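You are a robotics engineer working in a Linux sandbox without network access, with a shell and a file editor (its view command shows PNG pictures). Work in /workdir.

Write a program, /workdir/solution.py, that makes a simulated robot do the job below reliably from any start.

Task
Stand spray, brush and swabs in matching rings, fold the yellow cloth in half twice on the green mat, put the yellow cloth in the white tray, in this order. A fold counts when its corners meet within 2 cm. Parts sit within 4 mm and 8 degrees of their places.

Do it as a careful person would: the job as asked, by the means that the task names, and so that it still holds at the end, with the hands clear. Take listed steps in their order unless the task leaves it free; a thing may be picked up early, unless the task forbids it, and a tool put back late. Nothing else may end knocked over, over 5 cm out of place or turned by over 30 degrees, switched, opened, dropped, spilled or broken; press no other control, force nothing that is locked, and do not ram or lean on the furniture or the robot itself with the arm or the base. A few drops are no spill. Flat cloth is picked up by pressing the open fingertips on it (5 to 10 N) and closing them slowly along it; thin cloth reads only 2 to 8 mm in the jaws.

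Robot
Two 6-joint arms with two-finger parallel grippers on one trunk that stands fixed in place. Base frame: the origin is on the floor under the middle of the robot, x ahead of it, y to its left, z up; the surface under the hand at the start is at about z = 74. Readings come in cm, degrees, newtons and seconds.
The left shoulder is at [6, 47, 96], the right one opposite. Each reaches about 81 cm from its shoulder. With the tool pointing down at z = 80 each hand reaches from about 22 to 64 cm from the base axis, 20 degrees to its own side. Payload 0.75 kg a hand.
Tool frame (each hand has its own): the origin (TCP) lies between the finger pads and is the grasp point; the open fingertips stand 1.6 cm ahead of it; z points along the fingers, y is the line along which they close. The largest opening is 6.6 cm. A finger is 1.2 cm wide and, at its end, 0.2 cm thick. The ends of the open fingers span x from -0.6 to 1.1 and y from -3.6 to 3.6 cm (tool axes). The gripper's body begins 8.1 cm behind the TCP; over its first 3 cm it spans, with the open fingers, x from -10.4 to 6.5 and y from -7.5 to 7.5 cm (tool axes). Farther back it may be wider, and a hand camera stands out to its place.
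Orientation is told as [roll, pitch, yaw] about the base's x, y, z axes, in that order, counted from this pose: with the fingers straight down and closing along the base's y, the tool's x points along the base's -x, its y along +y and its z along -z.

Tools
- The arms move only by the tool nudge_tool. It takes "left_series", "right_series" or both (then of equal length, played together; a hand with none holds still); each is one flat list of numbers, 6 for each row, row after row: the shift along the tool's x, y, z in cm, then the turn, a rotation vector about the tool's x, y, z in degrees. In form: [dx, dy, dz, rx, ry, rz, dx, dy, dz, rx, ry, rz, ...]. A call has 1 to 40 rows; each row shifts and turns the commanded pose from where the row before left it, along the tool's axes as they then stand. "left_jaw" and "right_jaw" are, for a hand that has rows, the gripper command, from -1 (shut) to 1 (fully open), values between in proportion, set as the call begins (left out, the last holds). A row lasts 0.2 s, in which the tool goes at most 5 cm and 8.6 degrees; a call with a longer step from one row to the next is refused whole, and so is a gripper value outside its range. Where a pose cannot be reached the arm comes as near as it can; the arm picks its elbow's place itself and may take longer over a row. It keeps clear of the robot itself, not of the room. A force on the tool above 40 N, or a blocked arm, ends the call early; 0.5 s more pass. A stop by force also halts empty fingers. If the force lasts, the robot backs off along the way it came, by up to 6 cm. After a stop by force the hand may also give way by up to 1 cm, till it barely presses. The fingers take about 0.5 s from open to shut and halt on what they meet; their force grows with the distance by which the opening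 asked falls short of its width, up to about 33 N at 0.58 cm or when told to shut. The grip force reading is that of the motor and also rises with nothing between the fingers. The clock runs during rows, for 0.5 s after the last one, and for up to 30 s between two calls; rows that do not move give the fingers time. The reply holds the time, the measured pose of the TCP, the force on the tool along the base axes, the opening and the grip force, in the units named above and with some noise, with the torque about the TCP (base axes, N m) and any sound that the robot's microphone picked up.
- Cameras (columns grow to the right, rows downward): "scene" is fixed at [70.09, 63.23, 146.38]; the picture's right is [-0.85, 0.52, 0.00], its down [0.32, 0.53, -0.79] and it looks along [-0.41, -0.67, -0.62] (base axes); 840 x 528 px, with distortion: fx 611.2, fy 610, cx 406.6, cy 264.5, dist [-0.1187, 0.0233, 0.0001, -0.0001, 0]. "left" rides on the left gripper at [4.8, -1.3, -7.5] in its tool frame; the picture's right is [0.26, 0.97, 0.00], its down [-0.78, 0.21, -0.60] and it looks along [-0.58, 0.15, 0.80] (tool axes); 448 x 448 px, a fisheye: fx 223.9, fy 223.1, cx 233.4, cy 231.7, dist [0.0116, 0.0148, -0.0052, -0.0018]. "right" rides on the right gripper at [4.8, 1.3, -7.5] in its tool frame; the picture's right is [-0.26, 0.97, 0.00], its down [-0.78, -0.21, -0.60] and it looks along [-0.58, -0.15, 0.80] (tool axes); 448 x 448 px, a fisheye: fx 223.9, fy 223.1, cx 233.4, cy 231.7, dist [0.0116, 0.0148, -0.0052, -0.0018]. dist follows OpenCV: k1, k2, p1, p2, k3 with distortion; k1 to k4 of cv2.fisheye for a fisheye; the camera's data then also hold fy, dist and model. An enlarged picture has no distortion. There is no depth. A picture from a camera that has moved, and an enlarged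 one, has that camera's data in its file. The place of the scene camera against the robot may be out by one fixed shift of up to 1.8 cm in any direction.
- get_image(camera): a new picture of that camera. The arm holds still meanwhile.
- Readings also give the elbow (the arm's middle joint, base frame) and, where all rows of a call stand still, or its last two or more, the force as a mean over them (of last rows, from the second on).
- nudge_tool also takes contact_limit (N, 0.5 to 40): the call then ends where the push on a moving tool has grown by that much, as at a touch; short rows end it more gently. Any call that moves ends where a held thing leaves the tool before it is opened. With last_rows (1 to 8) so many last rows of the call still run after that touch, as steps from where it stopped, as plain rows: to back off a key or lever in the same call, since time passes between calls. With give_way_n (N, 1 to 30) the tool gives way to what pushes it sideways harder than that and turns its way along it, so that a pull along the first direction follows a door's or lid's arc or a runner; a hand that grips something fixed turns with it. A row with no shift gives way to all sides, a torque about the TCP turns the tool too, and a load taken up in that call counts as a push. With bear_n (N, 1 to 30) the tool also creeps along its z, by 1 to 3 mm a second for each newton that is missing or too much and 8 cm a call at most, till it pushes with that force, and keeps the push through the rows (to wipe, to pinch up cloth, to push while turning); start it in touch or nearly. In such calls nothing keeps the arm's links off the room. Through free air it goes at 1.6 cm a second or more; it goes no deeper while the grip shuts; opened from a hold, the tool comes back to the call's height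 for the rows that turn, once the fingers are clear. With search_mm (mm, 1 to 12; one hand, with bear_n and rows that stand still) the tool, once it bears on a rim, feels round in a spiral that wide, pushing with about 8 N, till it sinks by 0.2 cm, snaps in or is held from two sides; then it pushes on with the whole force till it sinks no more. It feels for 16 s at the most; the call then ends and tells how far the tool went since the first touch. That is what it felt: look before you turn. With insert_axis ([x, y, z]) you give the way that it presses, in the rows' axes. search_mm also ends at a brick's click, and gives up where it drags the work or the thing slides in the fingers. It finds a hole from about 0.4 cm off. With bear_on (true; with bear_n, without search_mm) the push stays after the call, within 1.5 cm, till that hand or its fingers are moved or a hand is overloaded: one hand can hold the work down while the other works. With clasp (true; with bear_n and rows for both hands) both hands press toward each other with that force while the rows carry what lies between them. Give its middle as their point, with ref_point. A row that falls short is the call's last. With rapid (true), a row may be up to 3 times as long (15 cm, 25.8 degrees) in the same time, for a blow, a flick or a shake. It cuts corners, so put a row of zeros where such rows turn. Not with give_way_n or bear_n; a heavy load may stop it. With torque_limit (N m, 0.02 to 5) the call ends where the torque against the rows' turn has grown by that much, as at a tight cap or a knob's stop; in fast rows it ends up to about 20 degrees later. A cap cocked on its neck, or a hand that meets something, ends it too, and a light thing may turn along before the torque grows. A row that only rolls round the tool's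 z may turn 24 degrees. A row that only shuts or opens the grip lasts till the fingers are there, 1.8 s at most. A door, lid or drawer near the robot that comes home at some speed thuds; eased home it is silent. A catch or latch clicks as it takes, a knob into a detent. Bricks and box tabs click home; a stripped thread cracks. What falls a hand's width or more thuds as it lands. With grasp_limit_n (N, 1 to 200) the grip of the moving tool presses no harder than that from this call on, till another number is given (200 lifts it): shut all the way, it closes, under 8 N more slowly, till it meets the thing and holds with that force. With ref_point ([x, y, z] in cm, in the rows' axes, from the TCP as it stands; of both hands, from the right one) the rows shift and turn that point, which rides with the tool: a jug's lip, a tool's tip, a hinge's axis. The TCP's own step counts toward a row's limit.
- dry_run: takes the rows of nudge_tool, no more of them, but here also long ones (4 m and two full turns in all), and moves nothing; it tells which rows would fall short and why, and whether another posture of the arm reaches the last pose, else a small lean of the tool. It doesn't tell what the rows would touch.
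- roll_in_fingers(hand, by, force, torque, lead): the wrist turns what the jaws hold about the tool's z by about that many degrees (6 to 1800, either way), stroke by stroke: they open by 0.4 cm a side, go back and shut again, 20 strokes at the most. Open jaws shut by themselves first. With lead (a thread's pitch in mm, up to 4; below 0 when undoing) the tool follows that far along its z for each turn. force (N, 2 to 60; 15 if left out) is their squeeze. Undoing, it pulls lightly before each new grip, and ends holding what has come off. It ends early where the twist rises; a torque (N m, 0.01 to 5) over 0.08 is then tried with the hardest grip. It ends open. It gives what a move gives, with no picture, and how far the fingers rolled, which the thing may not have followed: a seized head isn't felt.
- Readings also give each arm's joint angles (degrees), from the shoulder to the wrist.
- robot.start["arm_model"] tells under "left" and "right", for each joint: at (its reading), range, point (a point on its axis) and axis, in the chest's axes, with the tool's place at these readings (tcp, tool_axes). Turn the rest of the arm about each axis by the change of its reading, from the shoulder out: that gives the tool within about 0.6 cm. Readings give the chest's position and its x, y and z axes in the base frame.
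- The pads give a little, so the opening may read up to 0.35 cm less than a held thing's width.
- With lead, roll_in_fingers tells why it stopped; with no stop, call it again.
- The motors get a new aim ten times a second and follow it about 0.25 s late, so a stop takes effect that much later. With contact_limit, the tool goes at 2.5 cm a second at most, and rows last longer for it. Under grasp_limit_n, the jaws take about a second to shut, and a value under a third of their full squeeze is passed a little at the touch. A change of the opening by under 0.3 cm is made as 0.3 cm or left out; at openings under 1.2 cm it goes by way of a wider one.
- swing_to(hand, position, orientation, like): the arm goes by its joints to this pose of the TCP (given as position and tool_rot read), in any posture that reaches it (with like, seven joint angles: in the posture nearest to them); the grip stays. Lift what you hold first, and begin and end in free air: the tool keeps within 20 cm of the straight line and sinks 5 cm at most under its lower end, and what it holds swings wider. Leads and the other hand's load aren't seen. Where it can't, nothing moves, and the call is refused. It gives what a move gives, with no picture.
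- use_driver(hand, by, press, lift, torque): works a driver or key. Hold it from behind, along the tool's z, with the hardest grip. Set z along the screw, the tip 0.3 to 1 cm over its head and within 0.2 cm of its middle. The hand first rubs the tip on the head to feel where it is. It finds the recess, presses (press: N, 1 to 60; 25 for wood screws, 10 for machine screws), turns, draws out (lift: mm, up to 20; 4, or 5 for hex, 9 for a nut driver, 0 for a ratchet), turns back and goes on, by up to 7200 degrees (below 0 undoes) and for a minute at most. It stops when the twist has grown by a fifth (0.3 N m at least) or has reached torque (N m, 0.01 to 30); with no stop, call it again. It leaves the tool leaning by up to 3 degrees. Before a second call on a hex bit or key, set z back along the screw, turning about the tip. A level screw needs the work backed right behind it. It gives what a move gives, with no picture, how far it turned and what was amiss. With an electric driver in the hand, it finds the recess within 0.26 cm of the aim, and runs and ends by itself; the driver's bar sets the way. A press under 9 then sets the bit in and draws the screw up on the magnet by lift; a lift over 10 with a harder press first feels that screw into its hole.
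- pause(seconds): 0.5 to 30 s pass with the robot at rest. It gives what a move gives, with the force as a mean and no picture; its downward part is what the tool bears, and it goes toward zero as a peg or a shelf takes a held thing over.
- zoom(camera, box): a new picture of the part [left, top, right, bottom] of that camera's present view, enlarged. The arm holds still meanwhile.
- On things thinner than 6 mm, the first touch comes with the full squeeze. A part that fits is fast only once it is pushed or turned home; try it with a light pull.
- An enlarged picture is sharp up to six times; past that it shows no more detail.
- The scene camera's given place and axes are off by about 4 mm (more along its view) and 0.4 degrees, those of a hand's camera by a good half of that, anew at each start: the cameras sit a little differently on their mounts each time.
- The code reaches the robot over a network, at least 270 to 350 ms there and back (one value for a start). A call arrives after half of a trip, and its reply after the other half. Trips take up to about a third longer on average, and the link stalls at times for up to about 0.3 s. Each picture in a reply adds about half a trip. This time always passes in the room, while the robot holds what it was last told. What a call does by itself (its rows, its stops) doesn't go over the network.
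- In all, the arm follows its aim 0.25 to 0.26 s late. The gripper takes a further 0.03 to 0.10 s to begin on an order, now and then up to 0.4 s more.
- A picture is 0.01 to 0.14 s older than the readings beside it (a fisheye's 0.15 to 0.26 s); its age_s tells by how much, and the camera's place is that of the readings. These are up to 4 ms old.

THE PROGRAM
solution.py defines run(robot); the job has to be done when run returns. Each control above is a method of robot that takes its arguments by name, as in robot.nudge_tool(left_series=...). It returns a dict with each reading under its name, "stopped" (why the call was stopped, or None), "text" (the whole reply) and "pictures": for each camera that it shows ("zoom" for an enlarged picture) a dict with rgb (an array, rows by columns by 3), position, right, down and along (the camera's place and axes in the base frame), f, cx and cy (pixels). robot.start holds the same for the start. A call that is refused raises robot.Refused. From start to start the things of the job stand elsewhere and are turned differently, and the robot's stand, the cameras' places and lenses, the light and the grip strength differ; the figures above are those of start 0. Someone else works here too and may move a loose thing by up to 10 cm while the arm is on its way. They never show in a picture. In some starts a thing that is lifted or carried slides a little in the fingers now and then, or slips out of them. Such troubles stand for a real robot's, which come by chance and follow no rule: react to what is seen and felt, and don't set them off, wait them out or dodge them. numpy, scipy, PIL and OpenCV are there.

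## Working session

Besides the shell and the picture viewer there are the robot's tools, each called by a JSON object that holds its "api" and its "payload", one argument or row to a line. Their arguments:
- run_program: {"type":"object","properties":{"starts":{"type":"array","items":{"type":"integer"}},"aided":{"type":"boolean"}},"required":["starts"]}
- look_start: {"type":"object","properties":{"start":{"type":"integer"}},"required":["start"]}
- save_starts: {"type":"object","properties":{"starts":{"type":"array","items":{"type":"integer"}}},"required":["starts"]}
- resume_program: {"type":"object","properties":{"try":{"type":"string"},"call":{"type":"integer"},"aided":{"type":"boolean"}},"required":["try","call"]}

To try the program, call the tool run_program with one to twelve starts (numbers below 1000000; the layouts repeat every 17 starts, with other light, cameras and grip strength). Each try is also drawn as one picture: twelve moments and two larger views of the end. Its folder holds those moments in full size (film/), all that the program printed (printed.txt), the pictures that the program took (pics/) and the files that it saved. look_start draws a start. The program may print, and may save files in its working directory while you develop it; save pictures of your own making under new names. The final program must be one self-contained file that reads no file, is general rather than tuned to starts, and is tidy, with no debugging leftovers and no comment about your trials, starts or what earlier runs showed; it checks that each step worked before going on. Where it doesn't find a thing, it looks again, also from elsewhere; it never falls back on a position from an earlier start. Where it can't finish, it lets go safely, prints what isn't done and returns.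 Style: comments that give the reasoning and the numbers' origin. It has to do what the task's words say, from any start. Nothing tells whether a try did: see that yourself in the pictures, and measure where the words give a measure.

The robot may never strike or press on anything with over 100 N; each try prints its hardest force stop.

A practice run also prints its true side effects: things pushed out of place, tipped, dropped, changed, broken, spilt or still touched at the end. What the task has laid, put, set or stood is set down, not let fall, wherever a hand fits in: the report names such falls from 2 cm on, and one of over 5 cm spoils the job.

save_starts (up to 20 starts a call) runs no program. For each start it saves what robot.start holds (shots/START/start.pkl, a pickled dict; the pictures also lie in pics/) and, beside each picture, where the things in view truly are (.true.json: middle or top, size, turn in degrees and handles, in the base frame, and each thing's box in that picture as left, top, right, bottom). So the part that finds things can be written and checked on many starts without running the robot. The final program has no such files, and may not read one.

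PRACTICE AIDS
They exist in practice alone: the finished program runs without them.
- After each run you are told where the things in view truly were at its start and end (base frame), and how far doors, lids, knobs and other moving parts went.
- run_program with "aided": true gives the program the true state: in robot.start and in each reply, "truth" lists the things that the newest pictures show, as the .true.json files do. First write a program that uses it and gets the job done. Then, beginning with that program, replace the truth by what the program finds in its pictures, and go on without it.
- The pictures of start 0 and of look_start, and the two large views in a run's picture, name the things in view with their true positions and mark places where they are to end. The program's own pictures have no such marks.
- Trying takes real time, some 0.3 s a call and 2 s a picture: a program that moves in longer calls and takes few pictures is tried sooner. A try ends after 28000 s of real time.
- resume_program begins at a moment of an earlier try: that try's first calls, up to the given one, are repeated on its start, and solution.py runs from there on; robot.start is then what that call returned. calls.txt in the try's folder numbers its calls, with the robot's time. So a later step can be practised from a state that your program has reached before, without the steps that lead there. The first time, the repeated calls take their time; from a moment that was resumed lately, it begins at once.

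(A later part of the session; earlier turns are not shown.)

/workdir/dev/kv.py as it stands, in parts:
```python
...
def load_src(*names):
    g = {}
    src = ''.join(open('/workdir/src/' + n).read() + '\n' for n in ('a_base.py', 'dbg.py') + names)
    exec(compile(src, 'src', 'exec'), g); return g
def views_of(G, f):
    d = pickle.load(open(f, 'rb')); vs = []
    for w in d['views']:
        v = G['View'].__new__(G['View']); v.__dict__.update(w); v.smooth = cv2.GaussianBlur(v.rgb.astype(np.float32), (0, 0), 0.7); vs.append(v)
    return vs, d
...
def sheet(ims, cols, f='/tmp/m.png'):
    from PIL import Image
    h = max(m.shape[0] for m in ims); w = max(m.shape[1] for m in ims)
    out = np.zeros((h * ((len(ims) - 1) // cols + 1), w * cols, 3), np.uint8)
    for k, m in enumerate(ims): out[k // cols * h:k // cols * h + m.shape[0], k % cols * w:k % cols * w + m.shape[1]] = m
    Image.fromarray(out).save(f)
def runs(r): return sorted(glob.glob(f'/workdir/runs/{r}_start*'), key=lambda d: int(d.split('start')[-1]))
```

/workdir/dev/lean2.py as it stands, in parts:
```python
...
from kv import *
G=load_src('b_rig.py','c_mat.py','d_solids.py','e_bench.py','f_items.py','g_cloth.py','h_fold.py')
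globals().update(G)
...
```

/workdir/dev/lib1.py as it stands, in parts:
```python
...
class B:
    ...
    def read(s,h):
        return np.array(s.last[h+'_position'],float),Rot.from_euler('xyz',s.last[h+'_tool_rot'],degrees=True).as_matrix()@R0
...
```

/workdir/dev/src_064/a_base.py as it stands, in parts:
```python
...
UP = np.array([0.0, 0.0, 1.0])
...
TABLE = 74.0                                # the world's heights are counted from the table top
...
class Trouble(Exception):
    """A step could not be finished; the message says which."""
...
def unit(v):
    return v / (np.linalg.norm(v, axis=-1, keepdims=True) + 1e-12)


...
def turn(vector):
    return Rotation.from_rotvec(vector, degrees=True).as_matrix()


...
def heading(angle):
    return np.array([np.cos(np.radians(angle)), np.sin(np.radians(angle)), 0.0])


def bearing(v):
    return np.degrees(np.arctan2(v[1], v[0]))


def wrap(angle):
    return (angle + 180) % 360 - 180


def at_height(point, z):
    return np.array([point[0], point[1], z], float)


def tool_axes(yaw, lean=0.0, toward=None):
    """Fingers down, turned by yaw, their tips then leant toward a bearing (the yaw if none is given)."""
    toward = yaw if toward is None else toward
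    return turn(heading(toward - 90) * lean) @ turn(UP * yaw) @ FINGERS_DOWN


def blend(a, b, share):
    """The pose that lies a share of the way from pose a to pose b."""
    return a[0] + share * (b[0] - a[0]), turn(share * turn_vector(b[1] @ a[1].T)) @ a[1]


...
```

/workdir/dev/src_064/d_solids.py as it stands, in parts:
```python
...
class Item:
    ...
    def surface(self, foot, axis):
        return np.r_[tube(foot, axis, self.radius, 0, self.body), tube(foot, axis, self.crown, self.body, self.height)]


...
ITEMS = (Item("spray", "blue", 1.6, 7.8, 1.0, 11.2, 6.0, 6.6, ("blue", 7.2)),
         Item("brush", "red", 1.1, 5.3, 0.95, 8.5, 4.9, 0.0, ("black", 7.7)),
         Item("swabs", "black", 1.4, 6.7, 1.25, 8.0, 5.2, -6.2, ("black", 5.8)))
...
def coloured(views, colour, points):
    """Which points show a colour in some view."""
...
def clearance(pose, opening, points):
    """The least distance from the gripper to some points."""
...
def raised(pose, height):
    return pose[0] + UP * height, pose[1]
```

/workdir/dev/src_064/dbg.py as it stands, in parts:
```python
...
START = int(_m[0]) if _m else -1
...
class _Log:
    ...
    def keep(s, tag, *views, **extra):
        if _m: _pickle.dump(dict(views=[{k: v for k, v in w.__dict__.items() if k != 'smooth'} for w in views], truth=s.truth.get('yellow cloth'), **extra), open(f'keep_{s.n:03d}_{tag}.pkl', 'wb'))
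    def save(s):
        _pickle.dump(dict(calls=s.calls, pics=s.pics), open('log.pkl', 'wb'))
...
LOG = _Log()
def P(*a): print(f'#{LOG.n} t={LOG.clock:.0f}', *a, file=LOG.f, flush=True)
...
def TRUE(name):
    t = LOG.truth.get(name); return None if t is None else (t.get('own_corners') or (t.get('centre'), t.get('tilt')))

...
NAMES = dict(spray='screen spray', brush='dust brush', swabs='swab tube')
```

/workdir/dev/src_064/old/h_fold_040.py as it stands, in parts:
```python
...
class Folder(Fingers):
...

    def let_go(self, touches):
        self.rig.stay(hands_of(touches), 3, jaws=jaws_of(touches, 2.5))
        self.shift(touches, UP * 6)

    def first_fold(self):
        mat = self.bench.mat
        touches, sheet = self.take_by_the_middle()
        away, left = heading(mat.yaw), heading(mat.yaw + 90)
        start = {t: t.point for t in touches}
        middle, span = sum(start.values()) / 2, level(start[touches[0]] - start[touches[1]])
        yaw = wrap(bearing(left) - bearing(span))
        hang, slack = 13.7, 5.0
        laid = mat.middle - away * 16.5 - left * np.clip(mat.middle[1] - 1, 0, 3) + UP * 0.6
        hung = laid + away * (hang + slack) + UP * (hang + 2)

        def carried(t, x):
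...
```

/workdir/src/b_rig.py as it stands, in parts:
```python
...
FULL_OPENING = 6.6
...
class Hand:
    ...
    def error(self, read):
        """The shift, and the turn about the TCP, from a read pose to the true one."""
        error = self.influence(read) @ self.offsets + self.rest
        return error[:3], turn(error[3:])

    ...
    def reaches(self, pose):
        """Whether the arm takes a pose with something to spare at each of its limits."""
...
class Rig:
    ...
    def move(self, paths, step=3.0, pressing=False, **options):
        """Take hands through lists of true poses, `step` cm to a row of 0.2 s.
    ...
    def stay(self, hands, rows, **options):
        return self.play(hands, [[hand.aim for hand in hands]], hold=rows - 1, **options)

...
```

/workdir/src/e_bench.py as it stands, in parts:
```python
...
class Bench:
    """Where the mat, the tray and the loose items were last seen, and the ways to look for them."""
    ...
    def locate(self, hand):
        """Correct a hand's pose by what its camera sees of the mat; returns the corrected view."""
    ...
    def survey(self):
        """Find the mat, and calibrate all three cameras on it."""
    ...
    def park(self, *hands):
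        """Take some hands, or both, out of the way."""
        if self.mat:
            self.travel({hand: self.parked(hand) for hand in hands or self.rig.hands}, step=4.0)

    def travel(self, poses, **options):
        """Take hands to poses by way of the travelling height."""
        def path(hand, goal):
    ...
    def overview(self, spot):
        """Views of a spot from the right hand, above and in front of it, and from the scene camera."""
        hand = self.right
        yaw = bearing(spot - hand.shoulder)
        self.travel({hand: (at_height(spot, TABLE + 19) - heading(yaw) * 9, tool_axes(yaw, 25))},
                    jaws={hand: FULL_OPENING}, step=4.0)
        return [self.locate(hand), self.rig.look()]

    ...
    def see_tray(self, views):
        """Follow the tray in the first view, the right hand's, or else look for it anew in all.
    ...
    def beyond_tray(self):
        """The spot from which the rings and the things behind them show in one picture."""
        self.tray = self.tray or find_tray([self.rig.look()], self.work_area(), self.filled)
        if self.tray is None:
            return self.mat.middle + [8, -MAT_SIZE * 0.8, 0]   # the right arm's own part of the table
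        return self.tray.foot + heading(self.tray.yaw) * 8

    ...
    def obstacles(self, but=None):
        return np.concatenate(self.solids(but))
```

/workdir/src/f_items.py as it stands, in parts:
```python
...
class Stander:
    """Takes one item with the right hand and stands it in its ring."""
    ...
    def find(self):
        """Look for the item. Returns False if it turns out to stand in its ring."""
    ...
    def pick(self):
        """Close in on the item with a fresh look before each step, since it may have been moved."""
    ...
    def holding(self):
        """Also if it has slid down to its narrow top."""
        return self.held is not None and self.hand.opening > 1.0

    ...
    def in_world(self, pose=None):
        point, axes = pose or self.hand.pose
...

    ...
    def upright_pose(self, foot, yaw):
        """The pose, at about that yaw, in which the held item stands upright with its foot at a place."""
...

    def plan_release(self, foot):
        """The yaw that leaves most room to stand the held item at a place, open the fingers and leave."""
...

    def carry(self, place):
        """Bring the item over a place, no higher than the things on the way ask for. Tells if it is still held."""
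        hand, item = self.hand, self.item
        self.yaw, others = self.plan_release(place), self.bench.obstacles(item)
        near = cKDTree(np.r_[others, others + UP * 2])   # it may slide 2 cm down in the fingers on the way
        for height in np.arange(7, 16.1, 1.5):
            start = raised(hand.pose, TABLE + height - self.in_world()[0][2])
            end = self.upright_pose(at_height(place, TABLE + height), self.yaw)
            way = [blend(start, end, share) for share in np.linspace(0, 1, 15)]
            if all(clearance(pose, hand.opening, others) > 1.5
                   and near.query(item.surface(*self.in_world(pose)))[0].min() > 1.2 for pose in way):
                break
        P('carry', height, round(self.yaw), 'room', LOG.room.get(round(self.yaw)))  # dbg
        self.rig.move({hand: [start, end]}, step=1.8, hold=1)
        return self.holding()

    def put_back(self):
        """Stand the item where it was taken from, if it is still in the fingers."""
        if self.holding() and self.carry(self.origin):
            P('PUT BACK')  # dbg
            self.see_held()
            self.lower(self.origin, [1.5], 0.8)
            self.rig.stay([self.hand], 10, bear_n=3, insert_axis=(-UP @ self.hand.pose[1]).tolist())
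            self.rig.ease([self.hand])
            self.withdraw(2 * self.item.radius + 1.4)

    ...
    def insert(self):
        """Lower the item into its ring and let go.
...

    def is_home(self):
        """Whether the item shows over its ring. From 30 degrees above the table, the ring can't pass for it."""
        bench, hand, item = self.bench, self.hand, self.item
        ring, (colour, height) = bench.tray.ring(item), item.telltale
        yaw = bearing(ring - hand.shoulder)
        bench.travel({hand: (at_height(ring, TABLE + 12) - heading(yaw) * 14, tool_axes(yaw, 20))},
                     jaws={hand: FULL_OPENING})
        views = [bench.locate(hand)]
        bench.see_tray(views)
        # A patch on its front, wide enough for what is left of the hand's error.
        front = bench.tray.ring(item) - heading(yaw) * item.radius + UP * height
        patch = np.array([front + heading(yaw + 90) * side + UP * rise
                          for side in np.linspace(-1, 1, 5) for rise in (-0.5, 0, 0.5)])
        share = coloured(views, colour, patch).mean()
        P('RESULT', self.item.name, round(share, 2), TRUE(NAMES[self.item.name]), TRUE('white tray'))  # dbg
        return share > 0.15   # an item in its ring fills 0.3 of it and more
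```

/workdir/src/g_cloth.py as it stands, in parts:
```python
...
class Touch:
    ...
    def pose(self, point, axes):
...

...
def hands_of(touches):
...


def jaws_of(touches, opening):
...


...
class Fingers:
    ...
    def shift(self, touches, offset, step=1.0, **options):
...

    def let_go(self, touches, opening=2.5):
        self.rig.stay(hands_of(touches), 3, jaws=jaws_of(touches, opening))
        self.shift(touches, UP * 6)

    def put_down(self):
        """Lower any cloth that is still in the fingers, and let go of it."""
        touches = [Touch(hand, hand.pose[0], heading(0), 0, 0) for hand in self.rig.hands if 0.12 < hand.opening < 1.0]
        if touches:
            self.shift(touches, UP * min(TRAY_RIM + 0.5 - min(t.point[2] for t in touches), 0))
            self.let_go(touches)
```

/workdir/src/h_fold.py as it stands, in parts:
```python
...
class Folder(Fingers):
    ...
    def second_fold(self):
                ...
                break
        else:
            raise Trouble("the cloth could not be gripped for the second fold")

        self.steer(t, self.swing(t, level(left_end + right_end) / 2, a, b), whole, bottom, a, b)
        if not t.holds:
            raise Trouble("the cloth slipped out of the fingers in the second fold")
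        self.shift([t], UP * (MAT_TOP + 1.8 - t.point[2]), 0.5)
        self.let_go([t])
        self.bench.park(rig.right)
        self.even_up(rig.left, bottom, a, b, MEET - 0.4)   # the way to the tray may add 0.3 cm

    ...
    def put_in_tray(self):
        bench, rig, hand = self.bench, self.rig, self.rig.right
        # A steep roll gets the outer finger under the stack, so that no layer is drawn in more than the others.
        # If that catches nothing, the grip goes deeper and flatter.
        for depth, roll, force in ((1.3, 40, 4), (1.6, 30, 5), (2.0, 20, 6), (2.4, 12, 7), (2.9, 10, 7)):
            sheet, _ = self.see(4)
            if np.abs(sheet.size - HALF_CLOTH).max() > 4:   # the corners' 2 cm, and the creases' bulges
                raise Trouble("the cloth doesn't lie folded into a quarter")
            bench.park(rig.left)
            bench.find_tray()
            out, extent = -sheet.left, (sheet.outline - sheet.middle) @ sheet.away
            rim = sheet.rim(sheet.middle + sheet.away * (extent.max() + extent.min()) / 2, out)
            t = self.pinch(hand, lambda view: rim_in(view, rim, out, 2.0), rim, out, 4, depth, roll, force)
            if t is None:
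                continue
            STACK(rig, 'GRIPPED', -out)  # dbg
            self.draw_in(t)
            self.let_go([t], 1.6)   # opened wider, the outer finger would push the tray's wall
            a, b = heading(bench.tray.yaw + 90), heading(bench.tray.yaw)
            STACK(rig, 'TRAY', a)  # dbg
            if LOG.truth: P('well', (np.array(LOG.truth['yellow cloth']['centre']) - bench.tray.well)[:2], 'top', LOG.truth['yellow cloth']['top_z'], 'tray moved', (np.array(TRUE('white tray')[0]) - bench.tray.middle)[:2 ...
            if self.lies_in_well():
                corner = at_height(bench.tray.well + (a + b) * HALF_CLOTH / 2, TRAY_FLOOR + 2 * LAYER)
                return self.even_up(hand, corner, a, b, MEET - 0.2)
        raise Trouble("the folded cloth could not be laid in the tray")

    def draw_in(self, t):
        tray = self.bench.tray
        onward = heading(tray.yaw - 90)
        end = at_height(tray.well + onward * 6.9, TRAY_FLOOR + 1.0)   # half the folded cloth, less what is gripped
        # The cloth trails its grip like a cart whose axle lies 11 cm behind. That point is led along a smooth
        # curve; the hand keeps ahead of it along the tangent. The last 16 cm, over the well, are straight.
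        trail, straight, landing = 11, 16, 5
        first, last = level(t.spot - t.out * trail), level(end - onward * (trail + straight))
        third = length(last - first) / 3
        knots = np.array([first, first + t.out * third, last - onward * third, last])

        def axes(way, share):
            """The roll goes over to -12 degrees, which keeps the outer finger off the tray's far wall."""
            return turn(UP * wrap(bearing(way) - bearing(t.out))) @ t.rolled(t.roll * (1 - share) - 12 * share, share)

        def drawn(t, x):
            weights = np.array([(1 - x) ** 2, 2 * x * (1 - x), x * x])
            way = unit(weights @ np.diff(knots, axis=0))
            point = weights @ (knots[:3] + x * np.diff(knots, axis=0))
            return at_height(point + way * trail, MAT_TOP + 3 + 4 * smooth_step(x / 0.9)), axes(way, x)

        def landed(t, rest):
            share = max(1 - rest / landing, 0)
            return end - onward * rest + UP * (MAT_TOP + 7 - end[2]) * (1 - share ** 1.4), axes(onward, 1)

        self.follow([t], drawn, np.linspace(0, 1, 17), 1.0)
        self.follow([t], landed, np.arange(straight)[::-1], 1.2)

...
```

View /tmp/m.png

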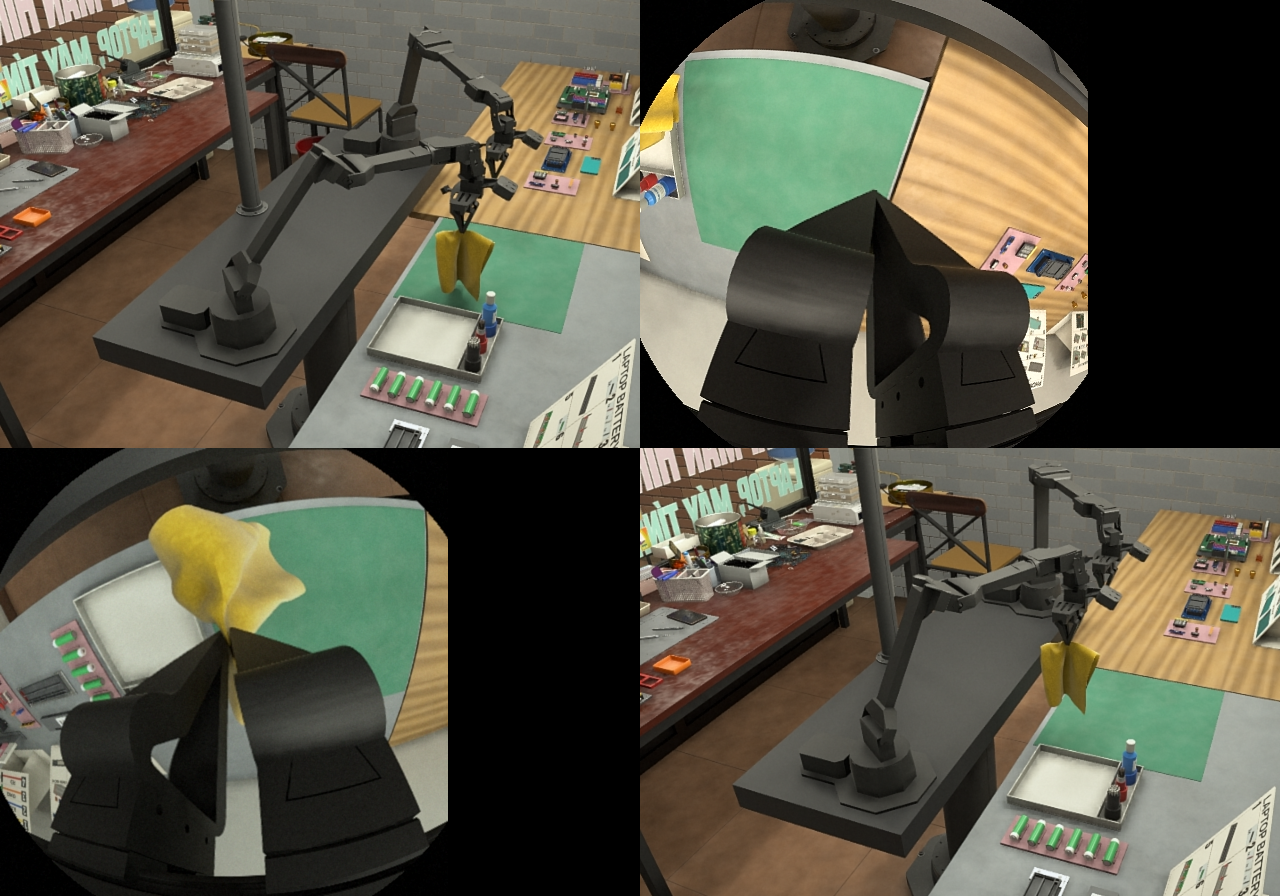

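```bash
cd /workdir; python3 - <<'E'
import glob,re,numpy as np
n=0
for f in sorted(glob.glob('runs/0[3-7][0-9]_*/out.txt')):
    T=open(f).read(); n+='held ' in T
    for l in T.split('\n'):
        m=re.search(r'held .* change \[([^\]]*)\]',l)
        if m:
            v=np.array(m[1].split(),float)
            if np.hypot(v[0],v[2])>0.8: print(f[5:22],l[:130])
        if 'left the tool' in l and 'SEE 1' not in T[:T.index(l)]: print('LOST',f[5:22],l[:100])
print(n)
for name in ('spray','brush','swabs'):
    print(name,sorted(float(x) for f in glob.glob('runs/06[79]_*/out.txt')+glob.glob('runs/070_*/out.txt') for x in re.findall('RESULT %s (\S+)'%name,open(f).read())))
E
```

```text
LOST 030_start1/out.tx #72 t=121    text: stopped in row 2 (left hand): the held thing left the tool; the commanded pose is
LOST 030_start104/out. #53 t=108    text: stopped in row 2 (right hand): the held thing left the tool; the commanded pose i
LOST 030_start104/out. #72 t=134    text: stopped in row 2 (left hand): the held thing left the tool; the commanded pose is
LOST 030_start140/out. #69 t=124    text: stopped in row 2 (left hand): the held thing left the tool; the commanded pose is
LOST 030_start25/out.t #73 t=127    text: stopped in row 2 (left hand): the held thing left the tool; the commanded pose is
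LOST 030_start85/out.t #71 t=128    text: stopped in row 2 (left hand): the held thing left the tool; the commanded pose is
LOST 031_start110/out. #43 t=82    text: stopped in row 2 (left hand): the held thing left the tool; the commanded pose is 
LOST 031_start110/out. #57 t=109    text: stopped in row 2 (left hand): the held thing left the tool; the commanded pose is
LOST 031_start146/out. #15 t=29    text: stopped in row 2 (left hand): the held thing left the tool; the commanded pose is 
LOST 031_start146/out. #29 t=55    text: stopped in row 2 (left hand): the held thing left the tool; the commanded pose is 
LOST 031_start146/out. #43 t=84    text: stopped in row 2 (left hand): the held thing left the tool; the commanded pose is 
LOST 031_start146/out. #57 t=113    text: stopped in row 2 (left hand): the held thing left the tool; the commanded pose is
LOST 031_start182/out. #15 t=29    text: stopped in row 2 (left hand): the held thing left the tool; the commanded pose is 
LOST 031_start182/out. #29 t=58    text: stopped in row 2 (left hand): the held thing left the tool; the commanded pose is 
LOST 031_start182/out. #43 t=85    text: stopped in row 2 (left hand): the held thing left the tool; the commanded pose is 
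LOST 031_start202/out. #15 t=27    text: stopped in row 2 (left hand): the held thing left the tool; the commanded pose is 
LOST 031_start202/out. #90 t=175    text: stopped in row 2 (left hand): the held thing left the tool; the commanded pose is
LOST 031_start74/out.t #15 t=29    text: stopped in row 2 (left hand): the held thing left the tool; the commanded pose is 
LOST 031_start74/out.t #29 t=56    text: stopped in row 2 (left hand): the held thing left the tool; the commanded pose is 
LOST 033_start87/out.t #16 t=32    text: stopped in row 2 (right hand): the held thing left the tool; the commanded pose is
LOST 034_start147/out. #22 t=51    text: stopped in row 2 (right hand): the held thing left the tool; the commanded pose is
LOST 034_start165/out. #50 t=110    text: stopped in row 2 (left hand): the held thing left the tool; the commanded pose is
LOST 034_start57/out.t #16 t=32    text: stopped in row 2 (right hand): the held thing left the tool; the commanded pose is
LOST 036_start104/out. #16 t=33    text: stopped in row 2 (left hand): the held thing left the tool; the commanded pose is 
LOST 036_start140/out. #46 t=92    text: stopped in row 2 (right hand): the held thing left the tool; the commanded pose is
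LOST 036_start86/out.t #48 t=93    text: stopped in row 2 (right hand): the held thing left the tool; the commanded pose is
LOST 037_start36/out.t #41 t=78    text: stopped in row 2 (right hand): the held thing left the tool; the commanded pose is
LOST 037_start91/out.t #41 t=77    text: stopped in row 2 (right hand): the held thing left the tool; the commanded pose is
LOST 038_start18/out.t #41 t=76    text: stopped in row 2 (left hand): the held thing left the tool; the commanded pose is 
LOST 038_start181/out. #39 t=73    text: stopped in row 2 (left hand): the held thing left the tool; the commanded pose is 
LOST 038_start37/out.t #40 t=75    text: stopped in row 2 (right hand): the held thing left the tool; the commanded pose is
LOST 038_start74/out.t #40 t=72    text: stopped in row 2 (left hand): the held thing left the tool; the commanded pose is 
043_start376/out. #120 t=167 held swabs 16 0.9 change [ 1.12 -0.07  1.89] [-1.64  0.79  0.77] ([51.8, -41.3, 84.1], 3)
043_start502/out. #80 t=116 held swabs 16 0.83 change [1.05 0.07 1.51] [-3.75 -1.38  1.82] ([52.1, -31.4, 83.7], 4)
044_start541/out. #71 t=106 held swabs 20 0.87 change [0.94 0.12 1.67] [ 1.74 -0.21 -0.78] ([51.4, -31.7, 84.2], 1)
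048_start100005/o #100 t=143 held swabs 21 0.78 change [1.18 0.05 1.77] [-3.84 -1.32  1.98] None
LOST 054_start1072/out #17 t=34    text: stopped in row 2 (left hand): the held thing left the tool; the commanded pose is 
LOST 055_start1090/out #43 t=92    text: stopped in row 2 (left hand): the held thing left the tool; the commanded pose is 
LOST 055_start1090/out #57 t=123    text: stopped in row 2 (left hand): the held thing left the tool; the commanded pose is
LOST 055_start1180/out #17 t=32    text: stopped in row 2 (right hand): the held thing left the tool; the commanded pose is
LOST 055_start1216/out #30 t=63    text: stopped in row 2 (left hand): the held thing left the tool; the commanded pose is 
LOST 055_start1234/out #17 t=36    text: stopped in row 2 (left hand): the held thing left the tool; the commanded pose is 
LOST 055_start1234/out #56 t=122    text: stopped in row 2 (left hand): the held thing left the tool; the commanded pose is
LOST 055_start1252/out #46 t=95    text: stopped in row 2 (right hand): the held thing left the tool; the commanded pose is
064_start100021/o #21 t=32 held spray 0.84 change [ 1.6  -0.22  2.09] [ 0.02  0.49 -0.02] ([51.8, -19.2, 88.9], 1)
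070_start100033/o #21 t=32 held spray 0.8 change [2.08 0.05 2.94] [ 0.04  0.53 -0.03] ([51.8, -28.9, 88.1], 1)
127
spray [0.33, 0.6, 0.6, 0.6, 0.6, 0.67, 0.67, 0.67, 0.67, 0.67, 0.73, 0.73, 0.73, 0.73, 0.73, 0.73, 0.8, 0.8, 0.8, 0.8, 0.8, 0.8, 0.87, 0.87, 0.87, 0.93, 0.93, 0.93, 0.93]
brush [0.2, 0.33, 0.4, 0.53, 0.6, 0.6, 0.6, 0.6, 0.6, 0.6, 0.6, 0.6, 0.6, 0.6, 0.6, 0.6, 0.6, 0.6, 0.6, 0.6, 0.6, 0.6, 0.6, 0.6, 0.6, 0.6, 0.6, 0.67, 0.8]
swabs [0.8, 0.8, 0.8, 0.8, 0.8, 0.8, 0.8, 0.8, 1.0, 1.0, 1.0, 1.0, 1.0, 1.0, 1.0, 1.0, 1.0, 1.0, 1.0, 1.0, 1.0, 1.0, 1.0, 1.0, 1.0, 1.0, 1.0, 1.0, 1.0]<stdin>:13: SyntaxWarning: invalid escape sequence '\S'
```

```bash
cd /workdir/src; sed -n 255,275p d_solids.py; python3 - <<'E'
s=open('g_cloth.py').read()
old=s[s.index("    def let_go(self"):s.index("    def put_down(self")]
new='''    def let_go(self, touches):
        """Open a little, and wide once the tips are over the tray's rim; then feel whether the cloth came along."""
        for _ in range(3):
            for opening, rise in ((2.3, 1.5), (4.5, 4.0)):
                self.rig.stay(hands_of(touches), 3, jaws=jaws_of(touches, opening))
                self.shift(touches, UP * rise)
            self.rig.stay(hands_of(touches), 4, jaws=jaws_of(touches, 0))
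            touches = [t for t in touches if t.holds]
            if not touches:
                return
            P('CLINGS')  # dbg
            self.shift(touches, -UP * 5)
        raise Trouble("the cloth clings to the fingers")

'''
s=s.replace(old,new)
open('g_cloth.py','w').write(s)
s=open('h_fold.py').read()
s=s.replace("self.let_go([t], 1.6)   # opened wider, the outer finger would push the tray's wall","self.let_go([t])")
s=s.replace("onward * 6.9","onward * 6.4")
open('h_fold.py','w').write(s)

s=open('f_items.py').read()
old=s[s.index("    def carry(self"):s.index("    def put_back(self")]
new='''    def carry(self, place):
        """Bring the item over a place, round the other things rather than over them. Tells if it is still held."""
        hand, item = self.hand, self.item
        self.yaw, others = self.plan_release(place), self.bench.obstacles(item)
        # It may slide down in the fingers on the way, as far as its top, and must knock nothing over then.
        near = cKDTree(np.concatenate([others + UP * slid for slid in np.linspace(0, item.height - item.grip, 4)]))
        aside = unit(np.cross(UP, place - hand.pose[0]))

        def room(pose):
            return min(clearance(pose, hand.opening, others), near.query(item.surface(*self.in_world(pose)))[0].min())

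        for height, detour in product(np.arange(7, 18, 1.5), (0, 3, -3, 6, -6, 9, -9)):
            start = raised(hand.pose, TABLE + height - self.in_world()[0][2])
            end = self.upright_pose(at_height(place, TABLE + height), self.yaw)
            way = [(point + aside * detour * np.sin(np.pi * share), axes)
                   for share in np.linspace(0, 1, 13) for point, axes in [blend(start, end, share)]]
            if all(room(pose) > 1.2 and (detour == 0 or hand.reaches(pose)) for pose in way):
                break
        P('carry', height, detour, round(self.yaw), 'room', LOG.room.get(round(self.yaw)))  # dbg
        self.rig.move({hand: way}, step=1.8, hold=1)
        return self.holding()

'''
s=s.replace(old,new)
old=s[s.index("    def is_home(self"):]
new='''    def shows_over_ring(self, aside):
        """Whether the item shows over its ring from one side. From 30 degrees above, the ring can't pass for it."""
        bench, hand, item = self.bench, self.hand, self.item
        ring, (colour, height) = bench.tray.ring(item), item.telltale
        yaw = bearing(ring - hand.shoulder) + aside
        bench.travel({hand: (at_height(ring, TABLE + 12) - heading(yaw) * 14, tool_axes(yaw, 20))},
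                     jaws={hand: FULL_OPENING})
        views = [bench.locate(hand)]
        bench.see_tray(views)
        # A patch on its front, wide enough for what is left of the hand's error.
        front = bench.tray.ring(item) - heading(yaw) * item.radius + UP * height
        patch = np.array([front + heading(yaw + 90) * side + UP * rise
                          for side in np.linspace(-1, 1, 5) for rise in (-0.5, 0, 0.5)])
        share = coloured(views, colour, patch).mean()
        P('RESULT', self.item.name, round(share, 2), TRUE(NAMES[self.item.name]), TRUE('white tray'))  # dbg
        return share > 0.25   # an item in its ring mostly fills 0.6 of it and more

    def is_home(self):
        """Something behind the ring can feign the item from one side, so two looks of three must agree."""
        first, second = self.shows_over_ring(0), self.shows_over_ring(-25)
        return first if first == second else self.shows_over_ring(20)
'''
s=s.replace(old,new)
open('f_items.py','w').write(s)
E
cat > x_drop.py <<'E'
V = dict(bias=np.zeros(2))
def run(robot):
    robot = LOG.wrap(robot)
    bench = Bench(robot); rig = bench.rig; rng = np.random.default_rng(START)
    try:
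        bench.survey(); bench.park(bench.left)
        for item in ITEMS:
            s = Stander(bench, item); hand = s.hand
            if not s.find() or not s.pick(): continue
            ring = bench.tray.ring(item); share = rng.uniform(0, 1.0); height = rng.uniform(5, 10)
            place = s.origin + share * (ring - s.origin); s.yaw = s.plan_release(place)
            rig.move({hand: [raised(hand.pose, 9.5), s.upright_pose(at_height(place, TABLE + 9.5), s.yaw)]}, step=1.8)
            tilt = turn(hand.pose[1][:, 1] * rng.uniform(-12, 12))
            rig.move({hand: [(hand.pose[0] + (ring - s.origin) * 0.15, tilt @ hand.pose[1])]}, step=1.2, jaws={hand: 2 * item.radius + 0.3}, hold=4)
            s.held = None
            rig.move({hand: [raised(hand.pose, 5)]}, hold=3)
            views = bench.overview(bench.beyond_tray()); bench.see_tray(views)
            t = LOG.truth[NAMES[item.name]]; P('DROPPED', item.name, round(share, 2), t)
            LOG.keep('drop', *views, things={k: LOG.truth.get(v) for k, v in NAMES.items()}, tray=(bench.tray.foot, bench.tray.yaw))
    except Trouble as trouble:
        P('Trouble', trouble)
    except Exception:
        import traceback; P('Error', traceback.format_exc()[-900:].replace('\n', ' '))
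    LOG.save()
E
./mk.sh b_rig.py c_mat.py d_solids.py e_bench.py f_items.py g_cloth.py h_fold.py x_drop.py
```

```text
    P('tray marks', len(reds), len(blues), len(trays), np.max(marks, initial=0))  # dbg
    return trays[np.argmax(marks)] if trays and max(marks) > 0.3 else None


def find_standing(views, item, grid):
    """The best place on the grid for an upright item; None if nothing there looks like it."""
    feet = grid[coloured(views, item.colour, grid + UP * 1.5)]
    feet = feet[coloured(views, item.colour, feet[:, None] + np.outer([0.3, 3.0, item.body - 0.6], UP)).sum(1) >= 2]
    marks = [contrast(views, lambda eye: item.outline(foot, UP, eye)) for foot in feet]
    return feet[np.argmax(marks)] if marks and max(marks) > 0.3 else None


# ---------------------------------------------------------------- room for the gripper

# Lower and upper corners in the tool frame: the fingers' rail, the wrist, and the housing and the
# camera that stand out on either side (the camera is taken on both sides of the middle).
GRIPPER_BOXES = np.array([[[-3.2, -7.7, -12.0], [3.2, 7.7, -8.1]], [[-4.0, -4.0, -24.0], [4.0, 4.0, -12.0]],
                          [[-10.8, -2.6, -14.0], [-3.0, 2.6, -8.1]], [[3.0, -2.8, -10.0], [6.5, 2.8, -6.5]]])


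def clearance(pose, opening, points):
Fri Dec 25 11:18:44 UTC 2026
```

{"api": "run_program", "payload": {
  "starts": [1500,1501,1502,1503,1504,1505],
  "aided": true
}}

```text
start 1500: the program ran to its end; ended at 87 s after 54 calls; force stops 0; side effects: none; picture: runs/071_start1500/film.png
truly, at the start (base frame, cm): screen spray middle [63.7, -40.5, 79.6], turned -136.0 degrees; dust brush middle [59.7, -25.6, 78.2], turned -145.0 degrees; swab tube middle [68.8, -22.5, 78.0], turned -136.0 degrees; yellow cloth middle [47.5, 6.2, 74.3], its own corners [[29.7, 21.9, 74.3], [32.0, -10.4, 74.3], [64.2, -8.8, 74.3], [62.0, 23.4, 74.3]], 100% lying open; green mat top [47.3, 3.0, 74.2], turned 90.0 degrees; white tray top [39.1, -30.0, 74.4], turned 90.0 degrees; battery cell middle [38.8, -48.0, 75.5], turned 90.0 degrees; battery cell middle [34.8, -48.0, 75.5], turned -90.0 degrees; white tray middle [41.8, -30.0, 75.7], turned -90.0 degrees; battery cell middle [42.8, -48.0, 75.5], turned 90.0 degrees; battery cell middle [46.8, -48.0, 75.5], turned -90.0 degrees; cell rest middle [44.8, -48.0, 74.5], turned -90.0 degrees; battery cell middle [50.8, -48.0, 75.5], turned -90.0 degrees; battery cell middle [54.8, -48.0, 75.5], turned 90.0 degrees; lower battery shell middle [44.8, -69.0, 74.6], turned -90.0 degrees; upper battery shell middle [56.3, -69.0, 74.7], turned -90.0 degrees
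truly, at the end (base frame, cm): screen spray middle [59.0, -39.5, 76.6], turned -100.0 degrees; dust brush middle [69.6, -26.2, 75.1], turned 54.0 degrees; swab tube middle [58.4, -30.3, 76.5], turned -95.0 degrees; yellow cloth middle [47.5, 6.2, 74.3], its own corners [[29.7, 21.9, 74.3], [32.0, -10.4, 74.3], [64.2, -8.8, 74.3], [62.0, 23.4, 74.3]], 100% lying open; green mat top [47.3, 3.0, 74.2], turned 90.0 degrees; white tray top [39.1, -30.0, 74.4], turned 90.0 degrees; white tray middle [41.8, -30.0, 75.7], turned -90.0 degrees; battery cell middle [50.8, -48.0, 75.5], turned -90.0 degrees; battery cell middle [54.8, -48.0, 75.5], turned 90.0 degrees; battery cell middle [46.8, -48.0, 75.5], turned -90.0 degrees; battery cell middle [42.8, -48.0, 75.5], turned 90.0 degrees; cell rest middle [44.8, -48.0, 74.5], turned -90.0 degrees; battery cell middle [38.8, -48.0, 75.5], turned 90.0 degrees; battery cell middle [34.8, -48.0, 75.5], turned -90.0 degrees; port board middle [48.8, 53.8, 75.6], turned -90.0 degrees; phone battery middle [48.7, 60.4, 75.7], turned -90.0 degrees

start 1501: the program ran to its end; ended at 98 s after 57 calls; force stops 0; side effects: none; picture: runs/071_start1501/film.png
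truly, at the start (base frame, cm): screen spray middle [72.9, -24.1, 79.6], turned 88.0 degrees; dust brush middle [60.4, -28.3, 78.2], turned -36.0 degrees; swab tube middle [61.7, -41.7, 78.0], turned 133.0 degrees; yellow cloth middle [48.7, -3.0, 74.3], its own corners [[29.2, 10.5, 74.3], [35.2, -21.3, 74.3], [67.0, -16.0, 74.3], [61.1, 15.8, 74.3]], 100% lying open; green mat top [47.3, -2.0, 74.2], turned 90.0 degrees; white tray top [39.1, -35.0, 74.4], turned 90.0 degrees; minus contact middle [35.6, -93.1, 75.5], turned -90.0 degrees; bridge contact middle [42.2, -93.1, 75.5], turned -90.0 degrees; lower battery shell middle [44.8, -74.0, 74.6], turned -90.0 degrees; contact rest middle [44.8, -95.5, 74.5], turned -90.0 degrees; battery cell middle [34.8, -53.0, 75.5], turned -90.0 degrees; battery cell middle [38.8, -53.0, 75.5], turned 90.0 degrees
truly, at the end (base frame, cm): screen spray middle [61.6, -26.1, 75.6], turned 67.0 degrees; dust brush middle [60.5, -39.2, 75.1], turned -63.0 degrees; swab tube middle [52.1, -38.7, 78.8], turned -179.0 degrees; yellow cloth middle [48.7, -3.0, 74.3], its own corners [[29.2, 10.5, 74.3], [35.2, -21.3, 74.3], [67.0, -16.0, 74.3], [61.1, 15.8, 74.3]], 100% lying open; green mat top [47.3, -2.0, 74.2], turned 90.0 degrees; white tray top [39.1, -35.0, 74.4], turned 90.0 degrees; white tray middle [41.8, -35.0, 75.7], turned -90.0 degrees; battery cell middle [50.8, -53.0, 75.5], turned -90.0 degrees; battery cell middle [54.8, -53.0, 75.5], turned 90.0 degrees; battery cell middle [46.8, -53.0, 75.5], turned -90.0 degrees; battery cell middle [42.8, -53.0, 75.5], turned 90.0 degrees; cell rest middle [44.8, -53.0, 74.5], turned -90.0 degrees; battery cell middle [38.8, -53.0, 75.5], turned 90.0 degrees; battery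 cell middle [34.8, -53.0, 75.5], turned -90.0 degrees; port board middle [48.8, 48.8, 75.6], turned -90.0 degrees; loudspeaker middle [54.7, 48.8, 75.7], turned -90.0 degrees

start 1502: the program ran to its end; ended at 95 s after 54 calls; force stops 0; side effects: none; picture: runs/071_start1502/film.png
truly, at the start (base frame, cm): screen spray middle [61.7, -24.2, 79.6], turned 8.0 degrees; dust brush middle [62.6, -29.8, 78.2], turned 40.0 degrees; swab tube middle [70.8, -25.1, 78.0], turned -26.0 degrees; yellow cloth middle [49.1, 4.6, 74.3], its own corners [[30.7, 19.5, 74.3], [34.2, -12.6, 74.3], [66.4, -9.7, 74.3], [62.9, 22.4, 74.3]], 100% lying open; green mat top [47.3, 8.0, 74.2], turned 90.0 degrees; white tray top [39.1, -25.0, 74.4], turned 90.0 degrees; minus contact middle [35.6, -83.1, 75.5], turned -90.0 degrees; bridge contact middle [42.2, -83.1, 75.5], turned -90.0 degrees; contact rest middle [44.8, -85.5, 74.5], turned -90.0 degrees; lower battery shell middle [44.8, -64.0, 74.6], turned -90.0 degrees; white tray middle [41.8, -25.0, 75.7], turned -90.0 degrees; upper battery shell middle [56.3, -64.0, 74.7], turned -90.0 degrees; battery cell middle [34.8, -43.0, 75.5], turned -90.0 degrees
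truly, at the end (base frame, cm): screen spray middle [61.2, -24.5, 79.6], turned 6.0 degrees; dust brush middle [62.3, -30.0, 78.3], turned 69.0 degrees; swab tube middle [62.8, -27.1, 75.4], turned -69.0 degrees; yellow cloth middle [49.1, 4.6, 74.3], its own corners [[30.7, 19.5, 74.3], [34.2, -12.6, 74.3], [66.4, -9.7, 74.3], [62.9, 22.4, 74.3]], 100% lying open; green mat top [47.3, 8.0, 74.2], turned 90.0 degrees; white tray top [39.1, -25.0, 74.4], turned 90.0 degrees; white tray middle [41.8, -25.0, 75.7], turned -90.0 degrees; battery cell middle [50.8, -43.0, 75.5], turned -90.0 degrees; battery cell middle [54.8, -43.0, 75.5], turned 90.0 degrees; battery cell middle [46.8, -43.0, 75.5], turned -90.0 degrees; battery cell middle [42.8, -43.0, 75.5], turned 90.0 degrees; cell rest middle [44.8, -43.0, 74.5], turned -90.0 degrees; battery cell middle [38.8, -43.0, 75.5], turned 90.0 degrees; battery cell middle [34.8, -43.0, 75.5], turned -90.0 degrees; port board middle [48.8, 58.8, 75.6], turned -90.0 degrees; loudspeaker middle [54.7, 58.8, 75.7], turned -90.0 degrees

start 1503: the program ran to its end; ended at 87 s after 54 calls; force stops 0; side effects: none; picture: runs/071_start1503/film.png
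truly, at the start (base frame, cm): screen spray middle [67.1, -28.9, 79.6], turned -89.0 degrees; dust brush middle [61.1, -39.8, 78.2], turned 88.0 degrees; swab tube middle [60.5, -25.8, 78.0], turned -92.0 degrees; yellow cloth middle [49.2, 7.8, 74.3], its own corners [[32.6, 24.6, 74.3], [32.7, -7.7, 74.3], [65.0, -8.3, 74.3], [64.9, 24.0, 74.3]], 100% lying open; green mat top [47.3, 8.0, 74.2], turned 90.0 degrees; white tray top [39.1, -25.0, 74.4], turned 90.0 degrees; minus contact middle [35.6, -83.1, 75.5], turned -90.0 degrees; bridge contact middle [42.2, -83.1, 75.5], turned -90.0 degrees; contact rest middle [44.8, -85.5, 74.5], turned -90.0 degrees; lower battery shell middle [44.8, -64.0, 74.6], turned -90.0 degrees; upper battery shell middle [56.3, -64.0, 74.7], turned -90.0 degrees; battery cell middle [34.8, -43.0, 75.5], turned -90.0 degrees; battery cell middle [38.8, -43.0, 75.5], turned 90.0 degrees
truly, at the end (base frame, cm): screen spray middle [52.8, -3.9, 75.9], turned -107.0 degrees; dust brush middle [35.9, -20.0, 75.5], turned -68.0 degrees; swab tube middle [53.2, -30.5, 81.4], turned -76.0 degrees; yellow cloth middle [49.2, 7.8, 74.3], its own corners [[32.6, 24.6, 74.3], [32.7, -7.7, 74.3], [65.0, -8.3, 74.3], [64.9, 24.0, 74.3]], 100% lying open; green mat top [47.3, 8.0, 74.2], turned 90.0 degrees; white tray top [39.1, -25.0, 74.4], turned 90.0 degrees; white tray middle [41.8, -25.0, 75.7], turned -90.0 degrees; battery cell middle [50.8, -43.0, 75.5], turned -90.0 degrees; battery cell middle [54.8, -43.0, 75.5], turned 90.0 degrees; battery cell middle [46.8, -43.0, 75.5], turned -90.0 degrees; battery cell middle [42.8, -43.0, 75.5], turned 90.0 degrees; cell rest middle [44.8, -43.0, 74.5], turned -90.0 degrees; battery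 cell middle [38.8, -43.0, 75.5], turned 90.0 degrees; battery cell middle [34.8, -43.0, 75.5], turned -90.0 degrees; port board middle [48.8, 58.8, 75.6], turned -90.0 degrees; loudspeaker middle [54.7, 58.8, 75.7], turned -90.0 degrees

start 1504: the program ran to its end; ended at 97 s after 54 calls; force stops 0; side effects: none; picture: runs/071_start1504/film.png
truly, at the start (base frame, cm): screen spray middle [59.1, -27.2, 79.6], turned 175.0 degrees; dust brush middle [71.4, -20.6, 78.2], turned 16.0 degrees; swab tube middle [63.8, -17.4, 78.0], turned 33.0 degrees; yellow cloth middle [46.0, 5.9, 74.3], its own corners [[28.0, 21.4, 74.3], [30.7, -10.8, 74.3], [62.9, -8.9, 74.3], [60.3, 23.3, 74.3]], 100% lying open; green mat top [47.3, 8.0, 74.2], turned 90.0 degrees; white tray top [39.1, -25.0, 74.4], turned 90.0 degrees; white tray middle [41.8, -25.0, 75.7], turned -90.0 degrees; battery cell middle [34.8, -43.0, 75.5], turned -90.0 degrees; battery cell middle [38.8, -43.0, 75.5], turned 90.0 degrees; battery cell middle [42.8, -43.0, 75.5], turned 90.0 degrees; battery cell middle [46.8, -43.0, 75.5], turned -90.0 degrees; cell rest middle [44.8, -43.0, 74.5], turned -90.0 degrees; battery cell middle [50.8, -43.0, 75.5], turned -90.0 degrees; battery cell middle [54.8, -43.0, 75.5], turned 90.0 degrees
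truly, at the end (base frame, cm): screen spray middle [46.4, -22.6, 77.1], turned 25.0 degrees; dust brush middle [58.9, -36.3, 75.1], turned 106.0 degrees; swab tube middle [64.2, -27.5, 75.4], turned -112.0 degrees; yellow cloth middle [46.0, 5.9, 74.3], its own corners [[28.0, 21.4, 74.3], [30.7, -10.8, 74.3], [62.9, -8.9, 74.3], [60.3, 23.3, 74.3]], 100% lying open; green mat top [47.3, 8.0, 74.2], turned 90.0 degrees; white tray top [39.1, -25.0, 74.4], turned 90.0 degrees; white tray middle [41.8, -25.0, 75.7], turned -90.0 degrees; battery cell middle [50.8, -43.0, 75.5], turned -90.0 degrees; battery cell middle [54.8, -43.0, 75.5], turned 90.0 degrees; battery cell middle [46.8, -43.0, 75.5], turned -90.0 degrees; battery cell middle [42.8, -43.0, 75.5], turned 90.0 degrees; cell rest middle [44.8, -43.0, 74.5], turned -90.0 degrees; battery cell middle [38.8, -43.0, 75.5], turned 90.0 degrees; battery cell middle [34.8, -43.0, 75.5], turned -90.0 degrees; port board middle [48.8, 58.8, 75.6], turned -90.0 degrees; loudspeaker middle [54.7, 58.8, 75.7], turned -90.0 degrees

start 1505: the program ran to its end; ended at 91 s after 54 calls; force stops 0; side effects: none; picture: runs/071_start1505/film.png
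truly, at the start (base frame, cm): screen spray middle [60.0, -22.8, 79.6], turned 149.0 degrees; dust brush middle [60.8, -35.2, 78.2], turned -93.0 degrees; swab tube middle [68.4, -33.7, 78.0], turned -13.0 degrees; yellow cloth middle [45.0, 10.9, 74.3], its own corners [[26.7, 25.9, 74.3], [30.1, -6.2, 74.3], [62.2, -3.5, 74.3], [58.8, 28.6, 74.3]], 100% lying open; green mat top [47.3, 8.0, 74.2], turned 90.0 degrees; white tray top [39.1, -25.0, 74.4], turned 90.0 degrees; minus contact middle [35.6, -83.1, 75.5], turned -90.0 degrees; bridge contact middle [42.2, -83.1, 75.5], turned -90.0 degrees; contact rest middle [44.8, -85.5, 74.5], turned -90.0 degrees; lower battery shell middle [44.8, -64.0, 74.6], turned -90.0 degrees; upper battery shell middle [56.3, -64.0, 74.7], turned -90.0 degrees; battery cell middle [34.8, -43.0, 75.5], turned -90.0 degrees
truly, at the end (base frame, cm): screen spray middle [48.2, -4.3, 75.9], turned 100.0 degrees; dust brush middle [47.2, -28.2, 76.8], turned -82.0 degrees; swab tube middle [66.2, -32.1, 75.4], turned -90.0 degrees; yellow cloth middle [45.0, 10.9, 74.3], its own corners [[26.7, 25.9, 74.3], [30.1, -6.2, 74.3], [62.2, -3.5, 74.3], [58.8, 28.6, 74.3]], 100% lying open; green mat top [47.3, 8.0, 74.2], turned 90.0 degrees; white tray top [39.1, -25.0, 74.4], turned 90.0 degrees; white tray middle [41.8, -25.0, 75.7], turned -90.0 degrees; battery cell middle [50.8, -43.0, 75.5], turned -90.0 degrees; battery cell middle [54.8, -43.0, 75.5], turned 90.0 degrees; battery cell middle [46.8, -43.0, 75.5], turned -90.0 degrees; battery cell middle [42.8, -43.0, 75.5], turned 90.0 degrees; cell rest middle [44.8, -43.0, 74.5], turned -90.0 degrees; battery cell middle [38.8, -43.0, 75.5], turned 90.0 degrees; battery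 cell middle [34.8, -43.0, 75.5], turned -90.0 degrees; port board middle [48.8, 58.8, 75.6], turned -90.0 degrees; loudspeaker middle [54.7, 58.8, 75.7], turned -90.0 degrees
```

```bash
cd /workdir; grep -h "DROPPED" runs/071_start1500/out.txt | head -1 | cut -c1-400; cat > dev/dr.py <<'E'
import sys; sys.path.insert(0,'/workdir/dev')
from kv import *
G=load_src('b_rig.py','c_mat.py','d_solids.py')
ims=[]
for d in runs(sys.argv[1]):
    f=sorted(glob.glob(d+'/keep_*_drop.pkl'))[-1]; vs,D=views_of(G,f)
    ims.append(cv2.resize(vs[0].rgb[100:400,60:400],None,fx=1.25,fy=1.25))
    print(d[-4:],[(t['centre'],t.get('tilt')) for t in D['things'].values()])
sheet(ims,3)
E
python3 dev/dr.py 071
```

```text
#22 t=33 DROPPED spray 0.06 {'name': 'screen spray', 'centre': [59.0, -39.5, 76.6], 'size': [3.2, 3.2, 11.2], 'yaw': -100.0, 'tilt': 79, 'foot_top_z': [73.3, 79.9]}
1500 [([59.0, -39.5, 76.6], 79), ([69.6, -26.2, 75.1], 90), ([58.4, -30.3, 76.5], 73)]
1501 [([61.6, -26.1, 75.6], 90), ([60.5, -39.2, 75.1], 90), ([52.1, -38.7, 78.8], 90)]
1502 [([61.2, -24.5, 79.6], 0), ([62.3, -30.0, 78.3], 0), ([62.8, -27.1, 75.4], 90)]
1503 [([52.8, -3.9, 75.9], 90), ([35.9, -20.0, 75.5], 90), ([53.2, -30.5, 81.4], 0)]
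1504 [([46.4, -22.6, 77.1], 109), ([58.9, -36.3, 75.1], 90), ([64.2, -27.5, 75.4], 90)]
1505 [([48.2, -4.3, 75.9], 90), ([47.2, -28.2, 76.8], 113), ([66.2, -32.1, 75.4], 90)]
```

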